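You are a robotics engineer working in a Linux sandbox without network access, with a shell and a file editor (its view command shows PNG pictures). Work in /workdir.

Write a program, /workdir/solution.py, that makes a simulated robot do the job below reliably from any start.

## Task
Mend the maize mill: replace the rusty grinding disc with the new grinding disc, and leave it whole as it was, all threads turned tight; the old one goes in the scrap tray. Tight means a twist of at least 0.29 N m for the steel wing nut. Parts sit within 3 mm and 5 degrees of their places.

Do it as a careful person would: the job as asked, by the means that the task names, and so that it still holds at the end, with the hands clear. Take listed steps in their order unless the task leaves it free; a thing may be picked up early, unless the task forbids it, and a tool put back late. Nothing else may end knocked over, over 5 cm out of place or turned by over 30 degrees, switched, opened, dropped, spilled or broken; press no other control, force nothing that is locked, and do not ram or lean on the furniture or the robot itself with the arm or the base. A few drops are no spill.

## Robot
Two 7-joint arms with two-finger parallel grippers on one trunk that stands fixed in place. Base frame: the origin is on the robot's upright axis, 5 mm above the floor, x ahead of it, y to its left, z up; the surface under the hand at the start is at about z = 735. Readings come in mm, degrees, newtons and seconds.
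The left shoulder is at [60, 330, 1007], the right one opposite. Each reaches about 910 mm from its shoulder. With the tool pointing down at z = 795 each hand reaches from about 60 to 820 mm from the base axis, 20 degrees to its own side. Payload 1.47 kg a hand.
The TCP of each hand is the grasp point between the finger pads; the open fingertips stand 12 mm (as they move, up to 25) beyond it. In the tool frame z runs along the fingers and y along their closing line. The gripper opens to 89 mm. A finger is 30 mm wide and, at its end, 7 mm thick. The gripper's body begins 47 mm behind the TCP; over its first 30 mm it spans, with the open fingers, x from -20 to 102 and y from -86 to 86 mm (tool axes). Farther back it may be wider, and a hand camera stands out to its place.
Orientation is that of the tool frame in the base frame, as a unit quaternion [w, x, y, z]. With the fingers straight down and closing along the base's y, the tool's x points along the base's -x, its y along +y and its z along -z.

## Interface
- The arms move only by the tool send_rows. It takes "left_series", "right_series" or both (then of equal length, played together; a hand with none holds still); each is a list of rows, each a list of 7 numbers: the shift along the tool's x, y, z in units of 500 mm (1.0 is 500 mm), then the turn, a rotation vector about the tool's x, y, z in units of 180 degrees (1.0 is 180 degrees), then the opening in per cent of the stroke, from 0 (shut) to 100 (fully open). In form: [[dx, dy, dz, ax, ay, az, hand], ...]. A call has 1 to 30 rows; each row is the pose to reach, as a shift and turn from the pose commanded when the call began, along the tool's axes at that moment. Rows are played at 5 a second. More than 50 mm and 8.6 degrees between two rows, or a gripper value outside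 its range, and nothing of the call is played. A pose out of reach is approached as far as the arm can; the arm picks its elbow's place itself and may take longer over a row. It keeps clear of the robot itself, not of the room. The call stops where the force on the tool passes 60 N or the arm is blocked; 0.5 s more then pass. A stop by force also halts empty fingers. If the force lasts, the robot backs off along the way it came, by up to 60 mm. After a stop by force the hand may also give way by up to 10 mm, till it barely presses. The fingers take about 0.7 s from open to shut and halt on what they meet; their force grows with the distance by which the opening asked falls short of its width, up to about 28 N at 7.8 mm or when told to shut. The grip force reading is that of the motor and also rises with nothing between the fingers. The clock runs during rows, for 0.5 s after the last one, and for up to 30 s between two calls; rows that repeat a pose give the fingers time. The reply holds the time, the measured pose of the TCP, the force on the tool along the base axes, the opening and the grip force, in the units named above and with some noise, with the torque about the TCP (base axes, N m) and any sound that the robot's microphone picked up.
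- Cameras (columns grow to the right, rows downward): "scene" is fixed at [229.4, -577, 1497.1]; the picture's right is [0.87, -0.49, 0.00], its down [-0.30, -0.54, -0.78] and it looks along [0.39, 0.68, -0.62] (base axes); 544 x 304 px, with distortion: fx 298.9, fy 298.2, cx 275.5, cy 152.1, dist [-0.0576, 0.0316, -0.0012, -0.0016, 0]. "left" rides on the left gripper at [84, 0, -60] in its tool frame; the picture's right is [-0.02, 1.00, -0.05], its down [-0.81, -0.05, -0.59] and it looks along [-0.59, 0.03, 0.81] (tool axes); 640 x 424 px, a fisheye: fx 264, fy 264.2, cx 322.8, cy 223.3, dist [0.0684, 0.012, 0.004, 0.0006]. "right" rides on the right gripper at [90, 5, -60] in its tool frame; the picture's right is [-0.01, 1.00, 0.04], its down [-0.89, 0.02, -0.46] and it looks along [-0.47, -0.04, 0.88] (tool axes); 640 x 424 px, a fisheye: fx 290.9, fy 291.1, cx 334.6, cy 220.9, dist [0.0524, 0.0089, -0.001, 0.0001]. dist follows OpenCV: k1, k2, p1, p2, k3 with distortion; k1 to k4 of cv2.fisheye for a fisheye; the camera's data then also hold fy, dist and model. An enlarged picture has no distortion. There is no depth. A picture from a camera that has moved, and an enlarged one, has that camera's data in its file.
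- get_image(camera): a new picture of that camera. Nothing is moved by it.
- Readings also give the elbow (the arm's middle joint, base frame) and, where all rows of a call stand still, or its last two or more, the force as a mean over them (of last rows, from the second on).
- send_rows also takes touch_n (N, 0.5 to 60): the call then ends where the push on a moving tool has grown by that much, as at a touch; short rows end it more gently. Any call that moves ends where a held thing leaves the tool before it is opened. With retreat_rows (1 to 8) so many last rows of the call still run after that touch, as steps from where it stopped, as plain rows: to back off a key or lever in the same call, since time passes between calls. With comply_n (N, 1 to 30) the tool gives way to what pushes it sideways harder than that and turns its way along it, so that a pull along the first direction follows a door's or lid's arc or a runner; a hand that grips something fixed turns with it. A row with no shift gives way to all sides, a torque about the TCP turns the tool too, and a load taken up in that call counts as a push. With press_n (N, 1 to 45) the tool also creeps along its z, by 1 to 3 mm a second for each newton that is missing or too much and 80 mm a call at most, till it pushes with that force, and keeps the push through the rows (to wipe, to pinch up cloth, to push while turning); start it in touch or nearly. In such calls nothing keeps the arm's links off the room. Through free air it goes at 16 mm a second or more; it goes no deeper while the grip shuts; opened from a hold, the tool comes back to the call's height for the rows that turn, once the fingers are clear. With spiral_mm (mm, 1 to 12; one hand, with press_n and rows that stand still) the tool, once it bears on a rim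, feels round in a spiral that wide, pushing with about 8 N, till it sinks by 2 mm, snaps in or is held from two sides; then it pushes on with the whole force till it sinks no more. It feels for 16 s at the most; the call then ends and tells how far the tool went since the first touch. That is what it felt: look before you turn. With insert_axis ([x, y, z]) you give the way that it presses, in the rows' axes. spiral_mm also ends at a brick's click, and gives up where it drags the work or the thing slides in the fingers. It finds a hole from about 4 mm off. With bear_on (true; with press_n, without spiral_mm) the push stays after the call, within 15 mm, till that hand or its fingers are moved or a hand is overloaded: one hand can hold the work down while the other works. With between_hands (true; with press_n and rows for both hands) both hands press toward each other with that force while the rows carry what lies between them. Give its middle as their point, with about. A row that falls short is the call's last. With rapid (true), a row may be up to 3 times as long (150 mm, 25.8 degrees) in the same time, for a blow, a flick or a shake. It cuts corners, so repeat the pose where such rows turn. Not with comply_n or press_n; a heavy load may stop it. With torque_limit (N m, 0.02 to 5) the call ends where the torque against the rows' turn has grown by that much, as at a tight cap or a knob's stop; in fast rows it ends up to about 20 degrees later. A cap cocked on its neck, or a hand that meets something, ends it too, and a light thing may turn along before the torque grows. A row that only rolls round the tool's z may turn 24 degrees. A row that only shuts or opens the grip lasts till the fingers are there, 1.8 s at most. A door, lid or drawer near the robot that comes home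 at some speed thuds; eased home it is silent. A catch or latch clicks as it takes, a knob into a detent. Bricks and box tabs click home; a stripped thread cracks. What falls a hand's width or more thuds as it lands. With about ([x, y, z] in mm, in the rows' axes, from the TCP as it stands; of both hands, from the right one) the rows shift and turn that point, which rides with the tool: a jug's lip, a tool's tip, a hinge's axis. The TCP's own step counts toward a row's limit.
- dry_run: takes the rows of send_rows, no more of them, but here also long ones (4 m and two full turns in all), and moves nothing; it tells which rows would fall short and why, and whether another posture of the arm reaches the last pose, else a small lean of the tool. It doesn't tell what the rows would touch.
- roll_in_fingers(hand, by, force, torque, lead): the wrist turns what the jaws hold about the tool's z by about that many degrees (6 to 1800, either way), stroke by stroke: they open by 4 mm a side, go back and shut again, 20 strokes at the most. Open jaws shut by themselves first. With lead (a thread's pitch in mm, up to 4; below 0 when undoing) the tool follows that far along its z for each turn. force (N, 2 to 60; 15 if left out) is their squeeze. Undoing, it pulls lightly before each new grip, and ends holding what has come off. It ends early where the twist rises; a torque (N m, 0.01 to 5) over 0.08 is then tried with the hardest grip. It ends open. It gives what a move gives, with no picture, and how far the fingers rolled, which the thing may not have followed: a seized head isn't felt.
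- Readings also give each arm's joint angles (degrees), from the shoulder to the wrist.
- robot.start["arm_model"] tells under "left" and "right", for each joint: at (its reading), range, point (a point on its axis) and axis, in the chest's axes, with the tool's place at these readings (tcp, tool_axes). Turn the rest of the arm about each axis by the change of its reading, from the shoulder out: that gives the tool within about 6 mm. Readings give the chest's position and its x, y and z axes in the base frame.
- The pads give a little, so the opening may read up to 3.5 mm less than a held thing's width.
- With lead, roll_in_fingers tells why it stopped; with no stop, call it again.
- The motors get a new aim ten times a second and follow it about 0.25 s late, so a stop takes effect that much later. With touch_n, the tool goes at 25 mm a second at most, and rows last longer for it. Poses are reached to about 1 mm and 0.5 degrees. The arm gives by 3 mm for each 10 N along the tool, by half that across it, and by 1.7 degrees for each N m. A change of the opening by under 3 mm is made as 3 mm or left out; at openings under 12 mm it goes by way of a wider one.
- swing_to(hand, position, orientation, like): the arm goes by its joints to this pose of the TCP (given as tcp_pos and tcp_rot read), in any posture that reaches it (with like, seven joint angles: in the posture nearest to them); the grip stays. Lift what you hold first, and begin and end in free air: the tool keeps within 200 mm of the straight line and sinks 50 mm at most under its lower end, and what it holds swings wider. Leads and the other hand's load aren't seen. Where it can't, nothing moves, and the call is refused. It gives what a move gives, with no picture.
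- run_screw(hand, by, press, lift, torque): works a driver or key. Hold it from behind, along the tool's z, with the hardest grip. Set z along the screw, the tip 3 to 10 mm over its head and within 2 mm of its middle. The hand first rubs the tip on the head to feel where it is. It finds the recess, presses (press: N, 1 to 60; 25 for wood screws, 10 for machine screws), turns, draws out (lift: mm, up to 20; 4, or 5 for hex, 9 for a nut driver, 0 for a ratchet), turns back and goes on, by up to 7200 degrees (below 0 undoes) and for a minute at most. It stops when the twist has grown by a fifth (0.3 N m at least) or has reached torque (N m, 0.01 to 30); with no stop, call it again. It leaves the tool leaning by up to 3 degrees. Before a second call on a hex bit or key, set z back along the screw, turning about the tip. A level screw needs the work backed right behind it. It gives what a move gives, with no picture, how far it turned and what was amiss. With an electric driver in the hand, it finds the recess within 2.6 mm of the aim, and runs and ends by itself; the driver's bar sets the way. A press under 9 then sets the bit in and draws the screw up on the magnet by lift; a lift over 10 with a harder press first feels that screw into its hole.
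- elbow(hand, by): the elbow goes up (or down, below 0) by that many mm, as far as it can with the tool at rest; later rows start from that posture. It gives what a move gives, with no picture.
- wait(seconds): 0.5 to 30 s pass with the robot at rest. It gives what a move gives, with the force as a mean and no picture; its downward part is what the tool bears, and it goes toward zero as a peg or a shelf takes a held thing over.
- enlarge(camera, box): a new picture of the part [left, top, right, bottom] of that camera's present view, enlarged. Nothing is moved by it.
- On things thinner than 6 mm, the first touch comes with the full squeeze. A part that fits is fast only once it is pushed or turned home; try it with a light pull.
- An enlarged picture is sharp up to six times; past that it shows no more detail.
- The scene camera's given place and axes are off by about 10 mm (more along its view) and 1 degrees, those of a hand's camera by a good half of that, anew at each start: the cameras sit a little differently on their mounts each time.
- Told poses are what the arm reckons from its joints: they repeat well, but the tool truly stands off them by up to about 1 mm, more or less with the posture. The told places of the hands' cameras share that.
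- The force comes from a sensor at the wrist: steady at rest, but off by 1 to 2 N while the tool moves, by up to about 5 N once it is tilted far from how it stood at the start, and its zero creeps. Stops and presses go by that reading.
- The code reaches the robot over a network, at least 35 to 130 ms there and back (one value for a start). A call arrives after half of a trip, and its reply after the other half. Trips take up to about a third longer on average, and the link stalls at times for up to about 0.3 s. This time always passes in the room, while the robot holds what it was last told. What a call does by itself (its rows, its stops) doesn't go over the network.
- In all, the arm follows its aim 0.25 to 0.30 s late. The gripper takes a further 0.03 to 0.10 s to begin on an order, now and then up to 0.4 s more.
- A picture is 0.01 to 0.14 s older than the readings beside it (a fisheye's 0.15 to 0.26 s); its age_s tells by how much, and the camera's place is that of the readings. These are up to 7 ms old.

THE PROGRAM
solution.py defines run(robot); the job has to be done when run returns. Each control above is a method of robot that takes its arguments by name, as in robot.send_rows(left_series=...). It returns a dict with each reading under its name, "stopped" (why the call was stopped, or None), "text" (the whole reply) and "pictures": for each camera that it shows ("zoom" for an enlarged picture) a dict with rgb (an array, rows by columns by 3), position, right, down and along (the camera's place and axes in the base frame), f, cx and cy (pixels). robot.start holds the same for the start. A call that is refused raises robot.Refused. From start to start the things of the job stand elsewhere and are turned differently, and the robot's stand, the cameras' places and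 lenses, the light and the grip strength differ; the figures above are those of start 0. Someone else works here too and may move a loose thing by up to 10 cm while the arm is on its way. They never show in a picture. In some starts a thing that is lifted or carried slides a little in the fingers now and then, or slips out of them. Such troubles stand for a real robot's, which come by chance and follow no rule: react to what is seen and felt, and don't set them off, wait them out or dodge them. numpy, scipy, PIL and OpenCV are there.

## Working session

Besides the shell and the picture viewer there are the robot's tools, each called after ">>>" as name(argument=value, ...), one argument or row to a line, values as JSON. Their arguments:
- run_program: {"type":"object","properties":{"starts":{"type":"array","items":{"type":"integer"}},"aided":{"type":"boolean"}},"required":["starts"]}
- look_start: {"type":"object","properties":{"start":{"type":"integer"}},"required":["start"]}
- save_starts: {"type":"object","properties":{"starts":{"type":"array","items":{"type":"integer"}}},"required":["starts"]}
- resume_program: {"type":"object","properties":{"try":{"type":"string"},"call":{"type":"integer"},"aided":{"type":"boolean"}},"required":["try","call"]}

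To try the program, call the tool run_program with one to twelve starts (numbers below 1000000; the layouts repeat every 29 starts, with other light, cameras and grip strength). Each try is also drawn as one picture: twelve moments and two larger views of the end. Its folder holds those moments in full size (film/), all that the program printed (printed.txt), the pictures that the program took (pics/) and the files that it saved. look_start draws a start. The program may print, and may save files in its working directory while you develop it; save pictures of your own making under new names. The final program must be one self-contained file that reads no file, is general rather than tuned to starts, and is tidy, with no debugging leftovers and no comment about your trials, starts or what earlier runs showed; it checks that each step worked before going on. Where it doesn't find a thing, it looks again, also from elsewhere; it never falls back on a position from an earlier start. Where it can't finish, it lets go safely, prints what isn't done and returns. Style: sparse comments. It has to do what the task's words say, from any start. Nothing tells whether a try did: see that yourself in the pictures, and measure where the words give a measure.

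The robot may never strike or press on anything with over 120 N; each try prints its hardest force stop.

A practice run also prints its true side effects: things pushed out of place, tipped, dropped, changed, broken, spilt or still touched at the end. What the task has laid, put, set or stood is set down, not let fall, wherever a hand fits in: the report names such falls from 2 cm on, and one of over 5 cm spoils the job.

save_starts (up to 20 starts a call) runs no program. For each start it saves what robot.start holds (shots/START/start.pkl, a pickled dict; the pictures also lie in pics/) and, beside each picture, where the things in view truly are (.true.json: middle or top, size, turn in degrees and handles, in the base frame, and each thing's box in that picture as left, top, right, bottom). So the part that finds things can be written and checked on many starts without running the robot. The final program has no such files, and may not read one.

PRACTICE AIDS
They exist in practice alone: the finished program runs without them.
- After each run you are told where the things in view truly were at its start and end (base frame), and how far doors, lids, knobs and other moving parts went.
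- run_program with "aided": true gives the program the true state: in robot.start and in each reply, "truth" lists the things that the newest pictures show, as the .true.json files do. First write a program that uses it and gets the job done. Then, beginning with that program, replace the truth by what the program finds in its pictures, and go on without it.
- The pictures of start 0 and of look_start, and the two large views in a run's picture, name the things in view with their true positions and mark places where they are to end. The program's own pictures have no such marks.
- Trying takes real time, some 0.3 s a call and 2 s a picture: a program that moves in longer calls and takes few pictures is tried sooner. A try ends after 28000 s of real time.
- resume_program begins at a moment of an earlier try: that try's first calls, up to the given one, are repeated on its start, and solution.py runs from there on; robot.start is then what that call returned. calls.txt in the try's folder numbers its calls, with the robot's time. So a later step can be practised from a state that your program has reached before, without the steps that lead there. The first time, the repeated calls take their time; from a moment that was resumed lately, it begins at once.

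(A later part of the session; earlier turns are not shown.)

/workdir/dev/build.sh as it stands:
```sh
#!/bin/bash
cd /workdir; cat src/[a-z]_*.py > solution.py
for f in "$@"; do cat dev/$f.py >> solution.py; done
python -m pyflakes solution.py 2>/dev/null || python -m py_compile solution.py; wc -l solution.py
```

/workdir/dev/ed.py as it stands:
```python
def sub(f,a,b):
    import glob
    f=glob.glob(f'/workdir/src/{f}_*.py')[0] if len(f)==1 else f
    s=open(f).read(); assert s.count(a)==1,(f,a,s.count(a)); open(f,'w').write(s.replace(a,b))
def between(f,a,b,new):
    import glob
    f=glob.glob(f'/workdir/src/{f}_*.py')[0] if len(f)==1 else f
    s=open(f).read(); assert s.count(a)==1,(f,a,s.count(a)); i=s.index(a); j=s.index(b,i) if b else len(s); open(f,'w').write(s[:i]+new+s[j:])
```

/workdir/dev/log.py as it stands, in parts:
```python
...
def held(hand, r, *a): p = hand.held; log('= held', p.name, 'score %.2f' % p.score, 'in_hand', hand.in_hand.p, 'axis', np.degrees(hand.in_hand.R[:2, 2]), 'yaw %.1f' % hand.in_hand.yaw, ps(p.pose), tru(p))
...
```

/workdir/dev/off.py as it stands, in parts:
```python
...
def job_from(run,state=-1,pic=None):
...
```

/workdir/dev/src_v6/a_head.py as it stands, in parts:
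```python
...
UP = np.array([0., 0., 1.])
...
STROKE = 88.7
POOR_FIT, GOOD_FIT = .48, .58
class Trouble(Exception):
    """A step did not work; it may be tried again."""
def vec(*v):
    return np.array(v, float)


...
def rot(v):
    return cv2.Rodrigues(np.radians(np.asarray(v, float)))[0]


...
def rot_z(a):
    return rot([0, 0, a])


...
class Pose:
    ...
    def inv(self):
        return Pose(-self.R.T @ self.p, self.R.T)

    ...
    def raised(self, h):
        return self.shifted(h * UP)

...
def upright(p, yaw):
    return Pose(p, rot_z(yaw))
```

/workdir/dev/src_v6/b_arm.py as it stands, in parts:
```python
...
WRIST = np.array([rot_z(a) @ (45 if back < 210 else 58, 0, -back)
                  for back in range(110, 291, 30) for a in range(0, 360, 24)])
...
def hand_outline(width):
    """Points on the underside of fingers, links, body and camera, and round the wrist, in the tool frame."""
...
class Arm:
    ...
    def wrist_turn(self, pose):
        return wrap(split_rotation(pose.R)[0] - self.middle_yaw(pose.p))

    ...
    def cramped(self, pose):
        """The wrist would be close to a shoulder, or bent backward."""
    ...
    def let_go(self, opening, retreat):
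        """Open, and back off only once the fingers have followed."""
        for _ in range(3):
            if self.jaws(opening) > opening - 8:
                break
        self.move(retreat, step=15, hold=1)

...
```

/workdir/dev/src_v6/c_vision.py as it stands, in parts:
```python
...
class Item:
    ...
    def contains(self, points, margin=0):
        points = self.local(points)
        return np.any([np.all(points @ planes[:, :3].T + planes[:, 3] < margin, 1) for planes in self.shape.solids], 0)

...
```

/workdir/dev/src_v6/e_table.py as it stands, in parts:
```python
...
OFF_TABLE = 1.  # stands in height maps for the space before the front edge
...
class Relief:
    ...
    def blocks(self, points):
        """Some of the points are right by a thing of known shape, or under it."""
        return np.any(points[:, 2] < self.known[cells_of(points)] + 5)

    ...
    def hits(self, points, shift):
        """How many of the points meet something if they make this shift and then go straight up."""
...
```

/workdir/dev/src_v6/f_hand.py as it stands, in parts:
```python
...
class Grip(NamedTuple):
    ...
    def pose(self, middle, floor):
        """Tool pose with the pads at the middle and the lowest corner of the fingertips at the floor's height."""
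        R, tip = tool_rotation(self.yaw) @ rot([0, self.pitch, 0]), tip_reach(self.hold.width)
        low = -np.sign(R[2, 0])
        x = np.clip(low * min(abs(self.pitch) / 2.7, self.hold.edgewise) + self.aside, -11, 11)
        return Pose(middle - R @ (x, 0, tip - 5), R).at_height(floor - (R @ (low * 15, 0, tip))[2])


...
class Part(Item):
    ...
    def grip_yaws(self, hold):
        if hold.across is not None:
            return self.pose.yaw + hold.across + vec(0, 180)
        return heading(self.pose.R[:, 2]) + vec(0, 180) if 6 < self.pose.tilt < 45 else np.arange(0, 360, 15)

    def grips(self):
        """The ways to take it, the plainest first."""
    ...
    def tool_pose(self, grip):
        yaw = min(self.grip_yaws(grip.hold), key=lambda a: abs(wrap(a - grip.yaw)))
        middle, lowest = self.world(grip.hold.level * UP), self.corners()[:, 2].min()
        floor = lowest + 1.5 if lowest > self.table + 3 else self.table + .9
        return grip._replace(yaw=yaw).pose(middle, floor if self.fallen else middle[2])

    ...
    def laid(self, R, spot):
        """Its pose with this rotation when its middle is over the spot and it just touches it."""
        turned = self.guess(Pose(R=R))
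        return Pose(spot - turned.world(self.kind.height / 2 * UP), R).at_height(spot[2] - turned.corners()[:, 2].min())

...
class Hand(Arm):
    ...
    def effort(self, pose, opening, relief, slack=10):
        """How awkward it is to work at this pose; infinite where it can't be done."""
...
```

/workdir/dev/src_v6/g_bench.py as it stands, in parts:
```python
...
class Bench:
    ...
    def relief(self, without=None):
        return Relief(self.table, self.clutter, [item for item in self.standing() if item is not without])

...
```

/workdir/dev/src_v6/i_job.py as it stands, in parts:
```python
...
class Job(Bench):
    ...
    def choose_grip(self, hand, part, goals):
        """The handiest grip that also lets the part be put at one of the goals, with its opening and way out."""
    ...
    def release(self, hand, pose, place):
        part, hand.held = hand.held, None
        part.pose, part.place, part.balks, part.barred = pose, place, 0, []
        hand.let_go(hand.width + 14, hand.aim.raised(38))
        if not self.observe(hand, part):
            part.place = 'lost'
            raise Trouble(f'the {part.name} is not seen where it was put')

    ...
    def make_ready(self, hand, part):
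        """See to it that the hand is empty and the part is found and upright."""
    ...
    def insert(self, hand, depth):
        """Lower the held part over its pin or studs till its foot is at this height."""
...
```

View /workdir/dev/s.jpg

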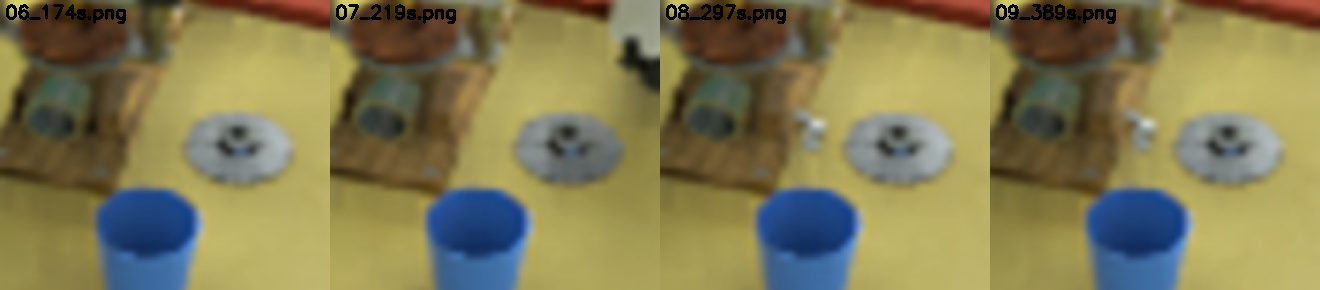

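```bash
cd /workdir && python - <<'E'
import sys; sys.path.insert(0,'dev')
from ed import *
sub('i','''        part, hand.held = hand.held, None
        part.pose, part.place, part.balks, part.barred = pose, place, 0, []
        hand.let_go(hand.width + 14, hand.aim.raised(38))
''','''        """Let the part go; where it isn't seen between the pads, open wide in case it is lodged higher up."""
        part, hand.held = hand.held, None
        part.pose, part.place, part.balks, part.barred = pose, place, 0, []
        lodged = place == 'table' and part.score < POOR_FIT
        hand.let_go(STROKE if lodged else hand.width + 14, hand.aim.raised(38))
''')
E
cat > dev/t44.py <<'E'
from off import *
import collections
j=job_from('038_start440',0); h=j.left; j.clutter[j.clutter>OFF_TABLE]=0
d=vec(637,152,0)-j.mill.pose.p*(1,1,0); T=upright([637,152,j.table],-4)*j.mill.pose.inv()
for it in (j.mill,j.base,*j.parts): it.pose=T*it.pose
j.new.pose=upright([501,160,j.table],0); j.new.place='table'
part=j.nuts[0]; part.place='table'
for yaw,roll in product((28,208),(-25,25)):
    R=rot_z(yaw)@rot([0,roll,0])@rot([98,0,0]); part.pose=part.laid(R,vec(574,162,j.table))
    rel=j.relief(part); why=collections.Counter()
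    for g in part.grips():
        t=part.tool_pose(g)
        why['turn' if abs(h.wrist_turn(t))>163 else 'cramped' if h.cramped(t) else 'wrist' if rel.blocks(t(WRIST)) else 'floor' if h.effort(t,g.hold.width+7,rel)==np.inf else 'ok']+=1
    def take(hand,part,goals):
        grip,opening,away=j.choose_grip(hand,part,goals); t=part.tool_pose(grip)
        raise Trouble('grip w%.0f pitch %d hits %d'%(grip.hold.width,grip.pitch,rel.hits(t(hand_outline(round(opening))),away)))
    j.take=take
    try: j.make_ready(h,part)
    except Trouble as e: print(yaw,roll,dict(why),e)
E
cd dev; python t44.py
```

```text
28 -25 {'wrist': 56, 'cramped': 12} the near wing nut is out of reach
28 25 {'wrist': 56, 'cramped': 12} the near wing nut is out of reach
208 -25 {'wrist': 56, 'cramped': 12} the near wing nut is out of reach
208 25 {'wrist': 56, 'cramped': 12} the near wing nut is out of reach
```

```bash
cd /workdir/dev && cat >> t44.py <<'E'
for hold in part.holds:
  for yaw in part.grip_yaws(hold):
    row=[]
    for pitch in range(-49,50,7):
        t=part.tool_pose(Grip(hold,yaw,pitch))
        if t.R[0,2]<-.01: continue
        w=t(WRIST); solid=sum(it.contains(w,12).sum() for it in rel.items)
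        o=t(hand_outline(round(hold.width+7))); hits=min(rel.hits(o,a) for a in (38*UP,-90*t.R[:,2]))
        row.append('%d:%s%s s%d h%d'%(pitch,'C'*bool(h.cramped(t)),'W'*bool(rel.blocks(w)),solid,hits))
    print(round(hold.width),round(yaw),'turn',round(h.wrist_turn(t)),*row,sep=' | ')
E
python t44.py | tail -4
```

```text
40 | -62 | turn | 136 | -49:C s0 h26 | -42:C s0 h14 | -35:C s0 h17 | -28:W s2 h34 | -21:W s4 h57 | -14:W s10 h76 | -7:W s6 h81 | 0:W s12 h100
40 | 118 | turn | -45 | 0:W s10 h99 | 7:W s7 h90 | 14:W s10 h84 | 21:W s6 h67 | 28:W s2 h54 | 35:C s0 h43 | 42:C s0 h38 | 49:C s0 h34
18 | -152 | turn | 47 | 0:W s12 h123 | 7:W s7 h91 | 14:W s5 h76 | 21:W s6 h62 | 28:W s1 h40 | 35:C s0 h31 | 42:C s0 h27 | 49:C s0 h27
18 | 28 | turn | -135 | -49:C s0 h20 | -42:C s0 h6 | -35:C s0 h9 | -28:W s3 h21 | -21:W s5 h41 | -14:W s6 h53 | -7:W s5 h70 | 0:W s10 h101
```

```bash
cd /workdir && cat > dev/wide.py <<'E'


# ---- development: take the wide release at every set-down
_release = Job.release
def release(self, hand, pose, place):
    hand.held.score = 0; _release(self, hand, pose, place); print(place, round(hand.width), end='; ')
Job.release = release
E
dev/build.sh stops wide
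```

```text
1899 solution.py
```

>>> run_program(
  starts=[453],
  aided=true,
)

```text
start 453: the program ran to its end; ended at 979 s after 548 calls; force stops 0; side effects: none; picture: runs/042_start453/film.png
truly, at the start (base frame, mm): new grinding disc middle [501.0, 160.0, 752.0], turned -131.0 degrees; brass thrust cup middle [637.0, 152.0, 880.0], turned -94.0 degrees; mill bridge middle [637.0, 152.0, 905.0], turned -94.0 degrees; steel wing nut middle [571.0, 157.0, 911.0], turned -10.0 degrees; steel wing nut middle [703.0, 147.0, 911.0], turned 149.0 degrees; rusty grinding disc middle [637.0, 152.0, 861.0], turned -94.0 degrees; scrap top [492.0, -101.0, 745.0], turned -99.0 degrees; scrap tray middle [492.0, -101.0, 755.0], turned -99.0 degrees
truly, at the end (base frame, mm): new grinding disc middle [637.0, 152.0, 861.0], turned -5.0 degrees; brass thrust cup middle [637.0, 152.0, 880.0], turned -95.0 degrees; mill bridge middle [638.0, 152.0, 905.0], turned -94.0 degrees; steel wing nut middle [571.0, 157.0, 909.0], turned -102.0 degrees; steel wing nut middle [703.0, 147.0, 909.0], turned -105.0 degrees; rusty grinding disc middle [495.0, -98.0, 756.0], turned -145.0 degrees; scrap top [492.0, -101.0, 745.0], turned -99.0 degrees; bottle of bleach middle [639.0, 620.0, 871.0], turned 93.0 degrees
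table 89; table 89; table 89; table 89; table 89; table 89; mill 46; mill 38; mill 20; Trying again: the near wing nut is not where it was.
mill 55; The near wing nut is tight at 0.48 N m.
mill 55; The far wing nut is tight at 0.47 N m.
The near wing nut is tight at 0.48 N m.
The mill is mended.
```

```bash
cd /workdir && dev/build.sh && awk 'length>120' solution.py; grep -c -i "development\|truth\|pickle\|traceback" solution.py; diff solution.py dev/solution_v6.py; cp solution.py dev/solution_v7.py; cp -r src dev/src_v7
```

```text
1876 solution.py
0
1594d1593
<         """Let the part go; where it isn't seen between the pads, open wide in case it is lodged higher up."""
1597,1598c1596
<         lodged = place == 'table' and part.score < POOR_FIT
<         hand.let_go(STROKE if lodged else hand.width + 14, hand.aim.raised(38))
---
>         hand.let_go(hand.width + 14, hand.aim.raised(38))
```

>>> run_program(
  starts=[500,503,505,508,511,514,516,519,520,523,525,528],
)

```text
start 500: the program ran to its end; ended at 984 s after 553 calls; force stops 0; side effects: none; picture: runs/043_start500/film.png
truly, at the start (base frame, mm): new grinding disc middle [644.0, 220.0, 742.0], turned 2.0 degrees; brass thrust cup middle [575.0, 32.0, 868.0], turned -89.0 degrees; mill bridge middle [575.0, 32.0, 893.0], turned -89.0 degrees; steel wing nut middle [510.0, 31.0, 896.0], turned -89.0 degrees; steel wing nut middle [640.0, 33.0, 897.0], turned 61.0 degrees; rusty grinding disc middle [575.0, 32.0, 849.0], turned -89.0 degrees; scrap top [671.0, -286.0, 735.0], turned -76.0 degrees
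truly, at the end (base frame, mm): new grinding disc middle [575.0, 32.0, 849.0], turned -180.0 degrees; brass thrust cup middle [574.0, 33.0, 868.0], turned -91.0 degrees; mill bridge middle [575.0, 32.0, 893.0], turned -89.0 degrees; steel wing nut middle [510.0, 31.0, 896.0], turned -24.0 degrees; steel wing nut middle [640.0, 33.0, 896.0], turned -23.0 degrees; rusty grinding disc middle [671.0, -285.0, 746.0], turned 150.0 degrees; scrap top [671.0, -286.0, 735.0], turned -76.0 degrees
The near wing nut is tight at 0.49 N m.
The far wing nut is tight at 0.48 N m.
The near wing nut is tight at 0.48 N m.
The mill is mended.

start 503: the program ran to its end; ended at 1176 s after 602 calls; force stops 0; side effects: none; picture: runs/043_start503/film.png
truly, at the start (base frame, mm): new grinding disc middle [448.0, 241.0, 751.0], turned 63.0 degrees; brass thrust cup middle [627.0, 64.0, 894.0], turned -89.0 degrees; mill bridge middle [627.0, 64.0, 921.0], turned -89.0 degrees; steel wing nut middle [554.0, 63.0, 926.0], turned -89.0 degrees; steel wing nut middle [701.0, 65.0, 926.0], turned -89.0 degrees; rusty grinding disc middle [627.0, 64.0, 872.0], turned -89.0 degrees; scrap top [651.0, -233.0, 743.0], turned -74.0 degrees
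truly, at the end (base frame, mm): new grinding disc middle [628.0, 64.0, 872.0], turned 1.0 degrees; brass thrust cup middle [628.0, 64.0, 894.0], turned -89.0 degrees; mill bridge middle [628.0, 64.0, 921.0], turned -89.0 degrees; steel wing nut middle [554.0, 63.0, 925.0], turned -150.0 degrees; steel wing nut middle [701.0, 65.0, 925.0], turned 61.0 degrees; rusty grinding disc middle [656.0, -231.0, 755.0], turned -164.0 degrees; scrap top [651.0, -233.0, 743.0], turned -74.0 degrees; box of flan powder middle [504.0, -487.0, 789.0], turned 4.0 degrees; green plastic beaker middle [499.0, 414.0, 787.0], turned -86.0 degrees
The near wing nut is tight at 0.48 N m.
The far wing nut is tight at 0.48 N m.
The near wing nut is tight at 0.54 N m.
The mill is mended.

start 505: the program ran to its end; ended at 1001 s after 553 calls; force stops 0; side effects: none; picture: runs/043_start505/film.png
truly, at the start (base frame, mm): new grinding disc middle [517.0, 254.0, 748.0], turned 21.0 degrees; brass thrust cup middle [598.0, 86.0, 882.0], turned -89.0 degrees; mill bridge middle [598.0, 86.0, 908.0], turned -89.0 degrees; steel wing nut middle [530.0, 85.0, 912.0], turned 29.0 degrees; steel wing nut middle [667.0, 88.0, 913.0], turned -69.0 degrees; rusty grinding disc middle [598.0, 86.0, 862.0], turned -89.0 degrees; scrap top [577.0, -237.0, 741.0], turned -108.0 degrees
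truly, at the end (base frame, mm): new grinding disc middle [599.0, 86.0, 862.0], turned 1.0 degrees; brass thrust cup middle [599.0, 86.0, 882.0], turned -89.0 degrees; mill bridge middle [599.0, 86.0, 908.0], turned -88.0 degrees; steel wing nut middle [530.0, 85.0, 912.0], turned -113.0 degrees; steel wing nut middle [667.0, 88.0, 912.0], turned -113.0 degrees; rusty grinding disc middle [579.0, -237.0, 752.0], turned -120.0 degrees; scrap top [577.0, -237.0, 741.0], turned -108.0 degrees
The near wing nut is tight at 0.52 N m.
The far wing nut is tight at 0.48 N m.
The near wing nut is tight at 0.47 N m.
The mill is mended.

start 508: the program ran to its end; ended at 1219 s after 610 calls; force stops 0; side effects: none; picture: runs/043_start508/film.png
truly, at the start (base frame, mm): new grinding disc middle [479.0, 153.0, 749.0], turned -52.0 degrees; brass thrust cup middle [646.0, 99.0, 880.0], turned -91.0 degrees; mill bridge middle [646.0, 99.0, 906.0], turned -91.0 degrees; steel wing nut middle [578.0, 100.0, 909.0], turned -91.0 degrees; steel wing nut middle [713.0, 97.0, 909.0], turned -91.0 degrees; rusty grinding disc middle [646.0, 99.0, 860.0], turned -91.0 degrees; scrap top [744.0, -218.0, 742.0], turned -91.0 degrees
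truly, at the end (base frame, mm): new grinding disc middle [646.0, 99.0, 860.0], turned -91.0 degrees; brass thrust cup middle [646.0, 98.0, 880.0], turned -91.0 degrees; mill bridge middle [647.0, 98.0, 906.0], turned -91.0 degrees; steel wing nut middle [578.0, 100.0, 909.0], turned 1.0 degrees; steel wing nut middle [713.0, 97.0, 909.0], turned 178.0 degrees; rusty grinding disc middle [746.0, -219.0, 753.0], turned -149.0 degrees; scrap top [745.0, -218.0, 742.0], turned -91.0 degrees; toilet roll middle [534.0, -385.0, 785.0], turned 129.0 degrees
The near wing nut is tight at 0.55 N m.
The far wing nut is tight at 0.48 N m.
The near wing nut is tight at 0.46 N m.
The mill is mended.

start 511: the program ran to its end; ended at 936 s after 533 calls; force stops 0; side effects: none; picture: runs/043_start511/film.png
truly, at the start (base frame, mm): new grinding disc middle [501.0, 160.0, 752.0], turned -131.0 degrees; brass thrust cup middle [637.0, 152.0, 880.0], turned -94.0 degrees; mill bridge middle [637.0, 152.0, 905.0], turned -94.0 degrees; steel wing nut middle [571.0, 157.0, 911.0], turned -10.0 degrees; steel wing nut middle [703.0, 147.0, 911.0], turned 149.0 degrees; rusty grinding disc middle [637.0, 152.0, 861.0], turned -94.0 degrees; scrap top [492.0, -101.0, 745.0], turned -99.0 degrees; jar of honey middle [546.0, 326.0, 794.0], turned -123.0 degrees; press pillar middle [627.0, 401.0, 787.0], turned 35.0 degrees
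truly, at the end (base frame, mm): new grinding disc middle [637.0, 152.0, 861.0], turned -4.0 degrees; brass thrust cup middle [637.0, 152.0, 880.0], turned -94.0 degrees; mill bridge middle [637.0, 152.0, 905.0], turned -94.0 degrees; steel wing nut middle [571.0, 157.0, 909.0], turned -102.0 degrees; steel wing nut middle [703.0, 147.0, 909.0], turned 76.0 degrees; rusty grinding disc middle [494.0, -100.0, 756.0], turned -145.0 degrees; scrap top [492.0, -101.0, 745.0], turned -99.0 degrees
The near wing nut is tight at 0.48 N m.
The far wing nut is tight at 0.51 N m.
The near wing nut is tight at 0.50 N m.
The mill is mended.

start 514: the program ran to its end; ended at 1129 s after 593 calls; force stops 0; side effects: none; picture: runs/043_start514/film.png
truly, at the start (base frame, mm): new grinding disc middle [551.0, 257.0, 755.0], turned -24.0 degrees; brass thrust cup middle [629.0, 75.0, 891.0], turned -85.0 degrees; mill bridge middle [629.0, 75.0, 918.0], turned -85.0 degrees; steel wing nut middle [559.0, 69.0, 921.0], turned -85.0 degrees; steel wing nut middle [699.0, 80.0, 923.0], turned -81.0 degrees; rusty grinding disc middle [629.0, 75.0, 870.0], turned -85.0 degrees; scrap top [524.0, -185.0, 747.0], turned -95.0 degrees; scrap tray middle [524.0, -185.0, 757.0], turned -95.0 degrees
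truly, at the end (base frame, mm): new grinding disc middle [629.0, 75.0, 870.0], turned -86.0 degrees; brass thrust cup middle [629.0, 74.0, 891.0], turned -85.0 degrees; mill bridge middle [629.0, 75.0, 918.0], turned -85.0 degrees; steel wing nut middle [559.0, 69.0, 921.0], turned -36.0 degrees; steel wing nut middle [699.0, 80.0, 921.0], turned -39.0 degrees; rusty grinding disc middle [528.0, -183.0, 759.0], turned -95.0 degrees; scrap top [524.0, -185.0, 747.0], turned -95.0 degrees; green plastic beaker middle [368.0, -440.0, 791.0], turned -98.0 degrees; toilet roll middle [563.0, 480.0, 791.0], turned -164.0 degrees
The near wing nut is tight at 0.47 N m.
The far wing nut is tight at 0.52 N m.
The near wing nut is tight at 0.46 N m.
The mill is mended.

start 516: the program ran to its end; ended at 1017 s after 556 calls; force stops 0; side effects: none; picture: runs/043_start516/film.png
truly, at the start (base frame, mm): new grinding disc middle [420.0, 267.0, 758.0], turned 133.0 degrees; brass thrust cup middle [603.0, 121.0, 881.0], turned -95.0 degrees; mill bridge middle [603.0, 121.0, 905.0], turned -95.0 degrees; steel wing nut middle [539.0, 126.0, 911.0], turned 82.0 degrees; steel wing nut middle [666.0, 116.0, 909.0], turned -95.0 degrees; rusty grinding disc middle [603.0, 121.0, 863.0], turned -95.0 degrees; scrap top [544.0, -193.0, 751.0], turned -49.0 degrees
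truly, at the end (base frame, mm): new grinding disc middle [603.0, 121.0, 863.0], turned 176.0 degrees; brass thrust cup middle [603.0, 121.0, 881.0], turned -95.0 degrees; mill bridge middle [603.0, 121.0, 905.0], turned -94.0 degrees; steel wing nut middle [539.0, 126.0, 909.0], turned 81.0 degrees; steel wing nut middle [666.0, 116.0, 909.0], turned -129.0 degrees; rusty grinding disc middle [546.0, -192.0, 761.0], turned -140.0 degrees; scrap top [545.0, -192.0, 751.0], turned -49.0 degrees; blue plastic beaker middle [601.0, 445.0, 795.0], turned 42.0 degrees
Trying again: the near wing nut slipped out of the fingers.
The near wing nut is tight at 0.46 N m.
The far wing nut is tight at 0.50 N m.
The near wing nut is tight at 0.47 N m.
The mill is mended.

start 519: the program ran to its end; ended at 1165 s after 631 calls; force stops 0; side effects: none; picture: runs/043_start519/film.png
truly, at the start (base frame, mm): new grinding disc middle [495.0, 218.0, 749.0], turned 162.0 degrees; brass thrust cup middle [618.0, 130.0, 876.0], turned -93.0 degrees; mill bridge middle [618.0, 130.0, 901.0], turned -93.0 degrees; steel wing nut middle [553.0, 134.0, 905.0], turned -93.0 degrees; steel wing nut middle [683.0, 126.0, 905.0], turned 39.0 degrees; rusty grinding disc middle [618.0, 130.0, 857.0], turned -93.0 degrees; scrap top [636.0, -190.0, 743.0], turned -96.0 degrees; toilet roll middle [484.0, 424.0, 786.0], turned -20.0 degrees; scrap tray middle [636.0, -190.0, 752.0], turned -96.0 degrees
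truly, at the end (base frame, mm): new grinding disc middle [618.0, 130.0, 857.0], turned 87.0 degrees; brass thrust cup middle [618.0, 129.0, 876.0], turned -93.0 degrees; mill bridge middle [618.0, 130.0, 901.0], turned -92.0 degrees; steel wing nut middle [553.0, 134.0, 904.0], turned -94.0 degrees; steel wing nut middle [683.0, 126.0, 904.0], turned -124.0 degrees; rusty grinding disc middle [638.0, -189.0, 753.0], turned -110.0 degrees; scrap top [636.0, -190.0, 743.0], turned -96.0 degrees; toilet roll middle [484.0, 424.0, 786.0], turned -20.0 degrees
Trying again: the new disc slipped out of the fingers.
Trying again: the bridge slipped out of the fingers.
The near wing nut is tight at 0.52 N m.
The far wing nut is tight at 0.47 N m.
The near wing nut is tight at 0.45 N m.
The mill is mended.

start 520: the program ran to its end; ended at 978 s after 563 calls; force stops 0; side effects: none; picture: runs/043_start520/film.png
truly, at the start (base frame, mm): new grinding disc middle [478.0, 125.0, 746.0], turned 64.0 degrees; brass thrust cup middle [618.0, 75.0, 885.0], turned -91.0 degrees; mill bridge middle [618.0, 75.0, 912.0], turned -91.0 degrees; steel wing nut middle [547.0, 77.0, 916.0], turned -91.0 degrees; steel wing nut middle [690.0, 74.0, 916.0], turned -91.0 degrees; rusty grinding disc middle [618.0, 75.0, 864.0], turned -91.0 degrees; scrap top [493.0, -209.0, 738.0], turned -42.0 degrees
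truly, at the end (base frame, mm): new grinding disc middle [619.0, 75.0, 864.0], turned 178.0 degrees; brass thrust cup middle [619.0, 75.0, 885.0], turned -92.0 degrees; mill bridge middle [618.0, 75.0, 912.0], turned -92.0 degrees; steel wing nut middle [547.0, 77.0, 916.0], turned 7.0 degrees; steel wing nut middle [690.0, 74.0, 916.0], turned -174.0 degrees; rusty grinding disc middle [496.0, -207.0, 750.0], turned -149.0 degrees; scrap top [493.0, -209.0, 738.0], turned -42.0 degrees
Trying again: the brass cup is not where it was.
The near wing nut is tight at 0.46 N m.
The far wing nut is tight at 0.48 N m.
The near wing nut is tight at 0.51 N m.
The mill is mended.

start 523: the program ran to its end; ended at 1229 s after 627 calls; force stops 0; side effects: none; picture: runs/043_start523/film.png
truly, at the start (base frame, mm): new grinding disc middle [534.0, 101.0, 758.0], turned -101.0 degrees; brass thrust cup middle [649.0, 14.0, 890.0], turned -88.0 degrees; mill bridge middle [649.0, 14.0, 916.0], turned -88.0 degrees; steel wing nut middle [581.0, 12.0, 922.0], turned 70.0 degrees; steel wing nut middle [717.0, 16.0, 920.0], turned -88.0 degrees; rusty grinding disc middle [649.0, 14.0, 870.0], turned -88.0 degrees; scrap top [529.0, -307.0, 752.0], turned -74.0 degrees
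truly, at the end (base frame, mm): new grinding disc middle [649.0, 15.0, 870.0], turned -178.0 degrees; brass thrust cup middle [649.0, 14.0, 890.0], turned -88.0 degrees; mill bridge middle [650.0, 14.0, 916.0], turned -89.0 degrees; steel wing nut middle [581.0, 12.0, 920.0], turned 9.0 degrees; steel wing nut middle [717.0, 16.0, 920.0], turned -26.0 degrees; rusty grinding disc middle [530.0, -306.0, 763.0], turned -165.0 degrees; scrap top [529.0, -307.0, 752.0], turned -74.0 degrees
The near wing nut is tight at 0.47 N m.
The far wing nut is tight at 0.46 N m.
The near wing nut is tight at 0.48 N m.
The mill is mended.

start 525: the program ran to its end; ended at 1751 s after 865 calls; force stops 0; side effects: none; picture: runs/043_start525/film.png
truly, at the start (base frame, mm): new grinding disc middle [737.0, 180.0, 754.0], turned 107.0 degrees; brass thrust cup middle [636.0, 11.0, 878.0], turned -96.0 degrees; mill bridge middle [636.0, 11.0, 902.0], turned -96.0 degrees; steel wing nut middle [573.0, 18.0, 906.0], turned -96.0 degrees; steel wing nut middle [700.0, 5.0, 906.0], turned -96.0 degrees; rusty grinding disc middle [636.0, 11.0, 859.0], turned -96.0 degrees; scrap top [604.0, -235.0, 748.0], turned -100.0 degrees; box of flan powder middle [589.0, 265.0, 794.0], turned 11.0 degrees
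truly, at the end (base frame, mm): new grinding disc middle [636.0, 11.0, 859.0], turned 83.0 degrees; brass thrust cup middle [637.0, 11.0, 878.0], turned -96.0 degrees; mill bridge middle [636.0, 11.0, 902.0], turned -96.0 degrees; steel wing nut middle [573.0, 18.0, 906.0], turned 33.0 degrees; steel wing nut middle [700.0, 5.0, 906.0], turned 67.0 degrees; rusty grinding disc middle [605.0, -234.0, 758.0], turned -160.0 degrees; scrap top [604.0, -235.0, 748.0], turned -100.0 degrees
Trying again: the far wing nut did not come off.
Trying again: the fingers missed the new disc.
Trying again: the new disc is not where it was.
Trying again: the new disc slipped out of the fingers.
The near wing nut is tight at 0.46 N m.
Trying again: the far wing nut slipped out of the fingers.
The far wing nut is tight at 0.45 N m.
The near wing nut is tight at 0.58 N m.
The mill is mended.

start 528: the program ran to its end; ended at 1372 s after 729 calls; force stops 0; side effects: none; picture: runs/043_start528/film.png
truly, at the start (base frame, mm): new grinding disc middle [394.0, 127.0, 759.0], turned 134.0 degrees; mill bridge middle [641.0, 69.0, 910.0], turned -85.0 degrees; steel wing nut middle [576.0, 63.0, 915.0], turned 107.0 degrees; steel wing nut middle [706.0, 74.0, 914.0], turned -147.0 degrees; rusty grinding disc middle [641.0, 69.0, 866.0], turned -85.0 degrees; scrap top [651.0, -250.0, 753.0], turned -71.0 degrees
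truly, at the end (base frame, mm): new grinding disc middle [641.0, 68.0, 866.0], turned -175.0 degrees; brass thrust cup middle [641.0, 68.0, 885.0], turned -82.0 degrees; mill bridge middle [641.0, 68.0, 910.0], turned -84.0 degrees; steel wing nut middle [576.0, 63.0, 913.0], turned -108.0 degrees; steel wing nut middle [706.0, 74.0, 913.0], turned -137.0 degrees; rusty grinding disc middle [654.0, -249.0, 763.0], turned -160.0 degrees; scrap top [651.0, -250.0, 753.0], turned -71.0 degrees
Trying again: the far wing nut slipped out of the fingers.
Trying again: the new disc is not where it was.
The near wing nut is tight at 0.48 N m.
The far wing nut is tight at 0.45 N m.
The near wing nut is tight at 0.47 N m.
The mill is mended.
```

```bash
cd /workdir && cmp solution.py runs/043_start528/solution.py && echo same && python3 -m py_compile solution.py && wc -l solution.py && for d in runs/043_start*; do echo "== $d"; tail -n 4 $d/printed.txt; done
```

```text
same
1876 solution.py
== runs/043_start500
The near wing nut is tight at 0.49 N m.
The far wing nut is tight at 0.48 N m.
The near wing nut is tight at 0.48 N m.
The mill is mended.
== runs/043_start503
The near wing nut is tight at 0.48 N m.
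The far wing nut is tight at 0.48 N m.
The near wing nut is tight at 0.54 N m.
The mill is mended.
== runs/043_start505
The near wing nut is tight at 0.52 N m.
The far wing nut is tight at 0.48 N m.
The near wing nut is tight at 0.47 N m.
The mill is mended.
== runs/043_start508
The near wing nut is tight at 0.55 N m.
The far wing nut is tight at 0.48 N m.
The near wing nut is tight at 0.46 N m.
The mill is mended.
== runs/043_start511
The near wing nut is tight at 0.48 N m.
The far wing nut is tight at 0.51 N m.
The near wing nut is tight at 0.50 N m.
The mill is mended.
== runs/043_start514
The near wing nut is tight at 0.47 N m.
The far wing nut is tight at 0.52 N m.
The near wing nut is tight at 0.46 N m.
The mill is mended.
== runs/043_start516
The near wing nut is tight at 0.46 N m.
The far wing nut is tight at 0.50 N m.
The near wing nut is tight at 0.47 N m.
The mill is mended.
== runs/043_start519
The near wing nut is tight at 0.52 N m.
The far wing nut is tight at 0.47 N m.
The near wing nut is tight at 0.45 N m.
The mill is mended.
== runs/043_start520
The near wing nut is tight at 0.46 N m.
The far wing nut is tight at 0.48 N m.
The near wing nut is tight at 0.51 N m.
The mill is mended.
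== runs/043_start523
The near wing nut is tight at 0.47 N m.
The far wing nut is tight at 0.46 N m.
The near wing nut is tight at 0.48 N m.
The mill is mended.
== runs/043_start525
Trying again: the far wing nut slipped out of the fingers.
The far wing nut is tight at 0.45 N m.
The near wing nut is tight at 0.58 N m.
The mill is mended.
== runs/043_start528
The near wing nut is tight at 0.48 N m.
The far wing nut is tight at 0.45 N m.
The near wing nut is tight at 0.47 N m.
The mill is mended.
```

View /workdir/runs/043_start525/film.png

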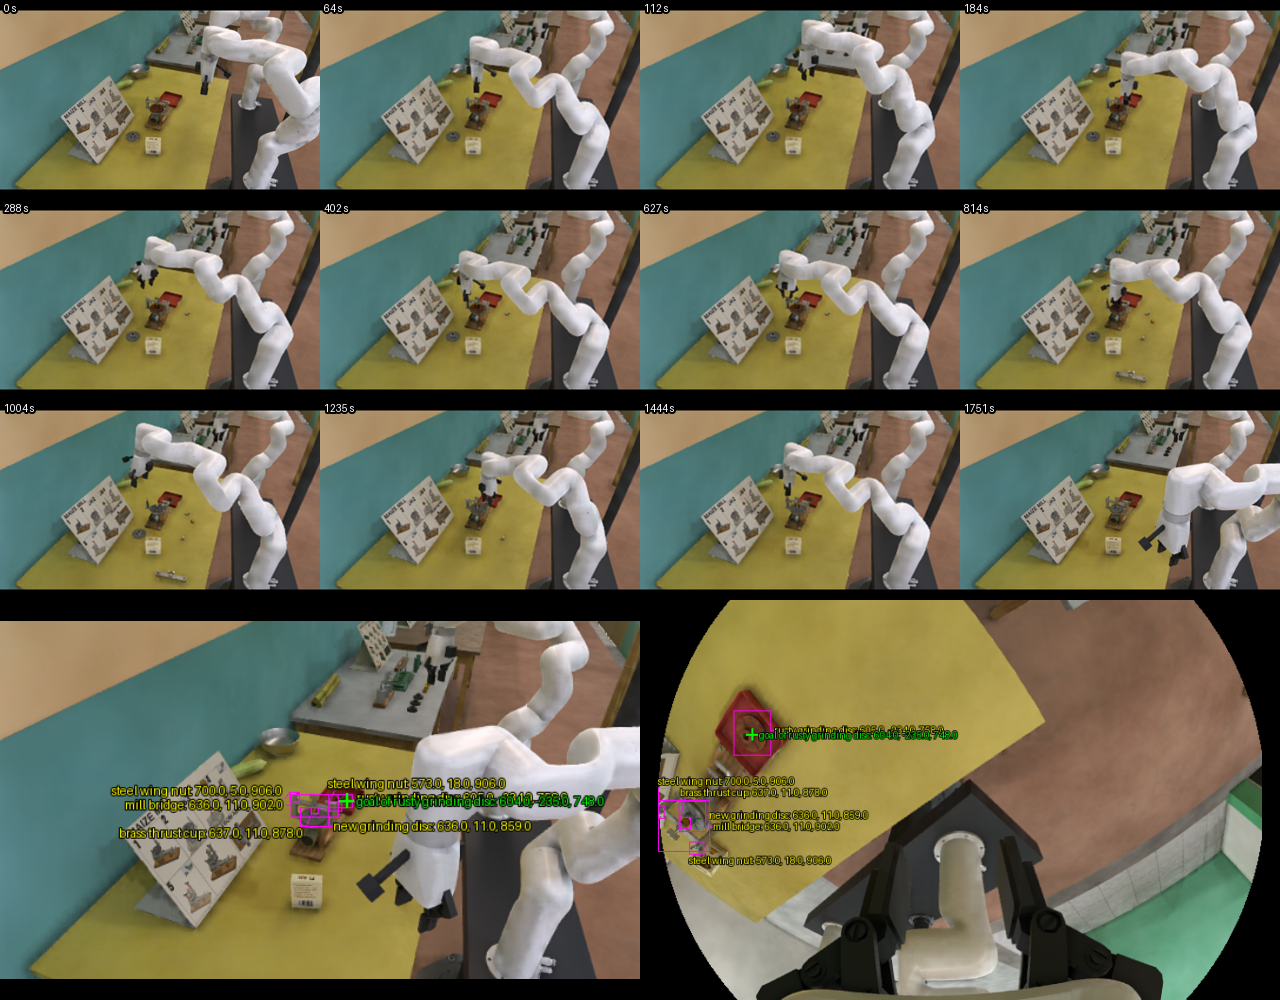

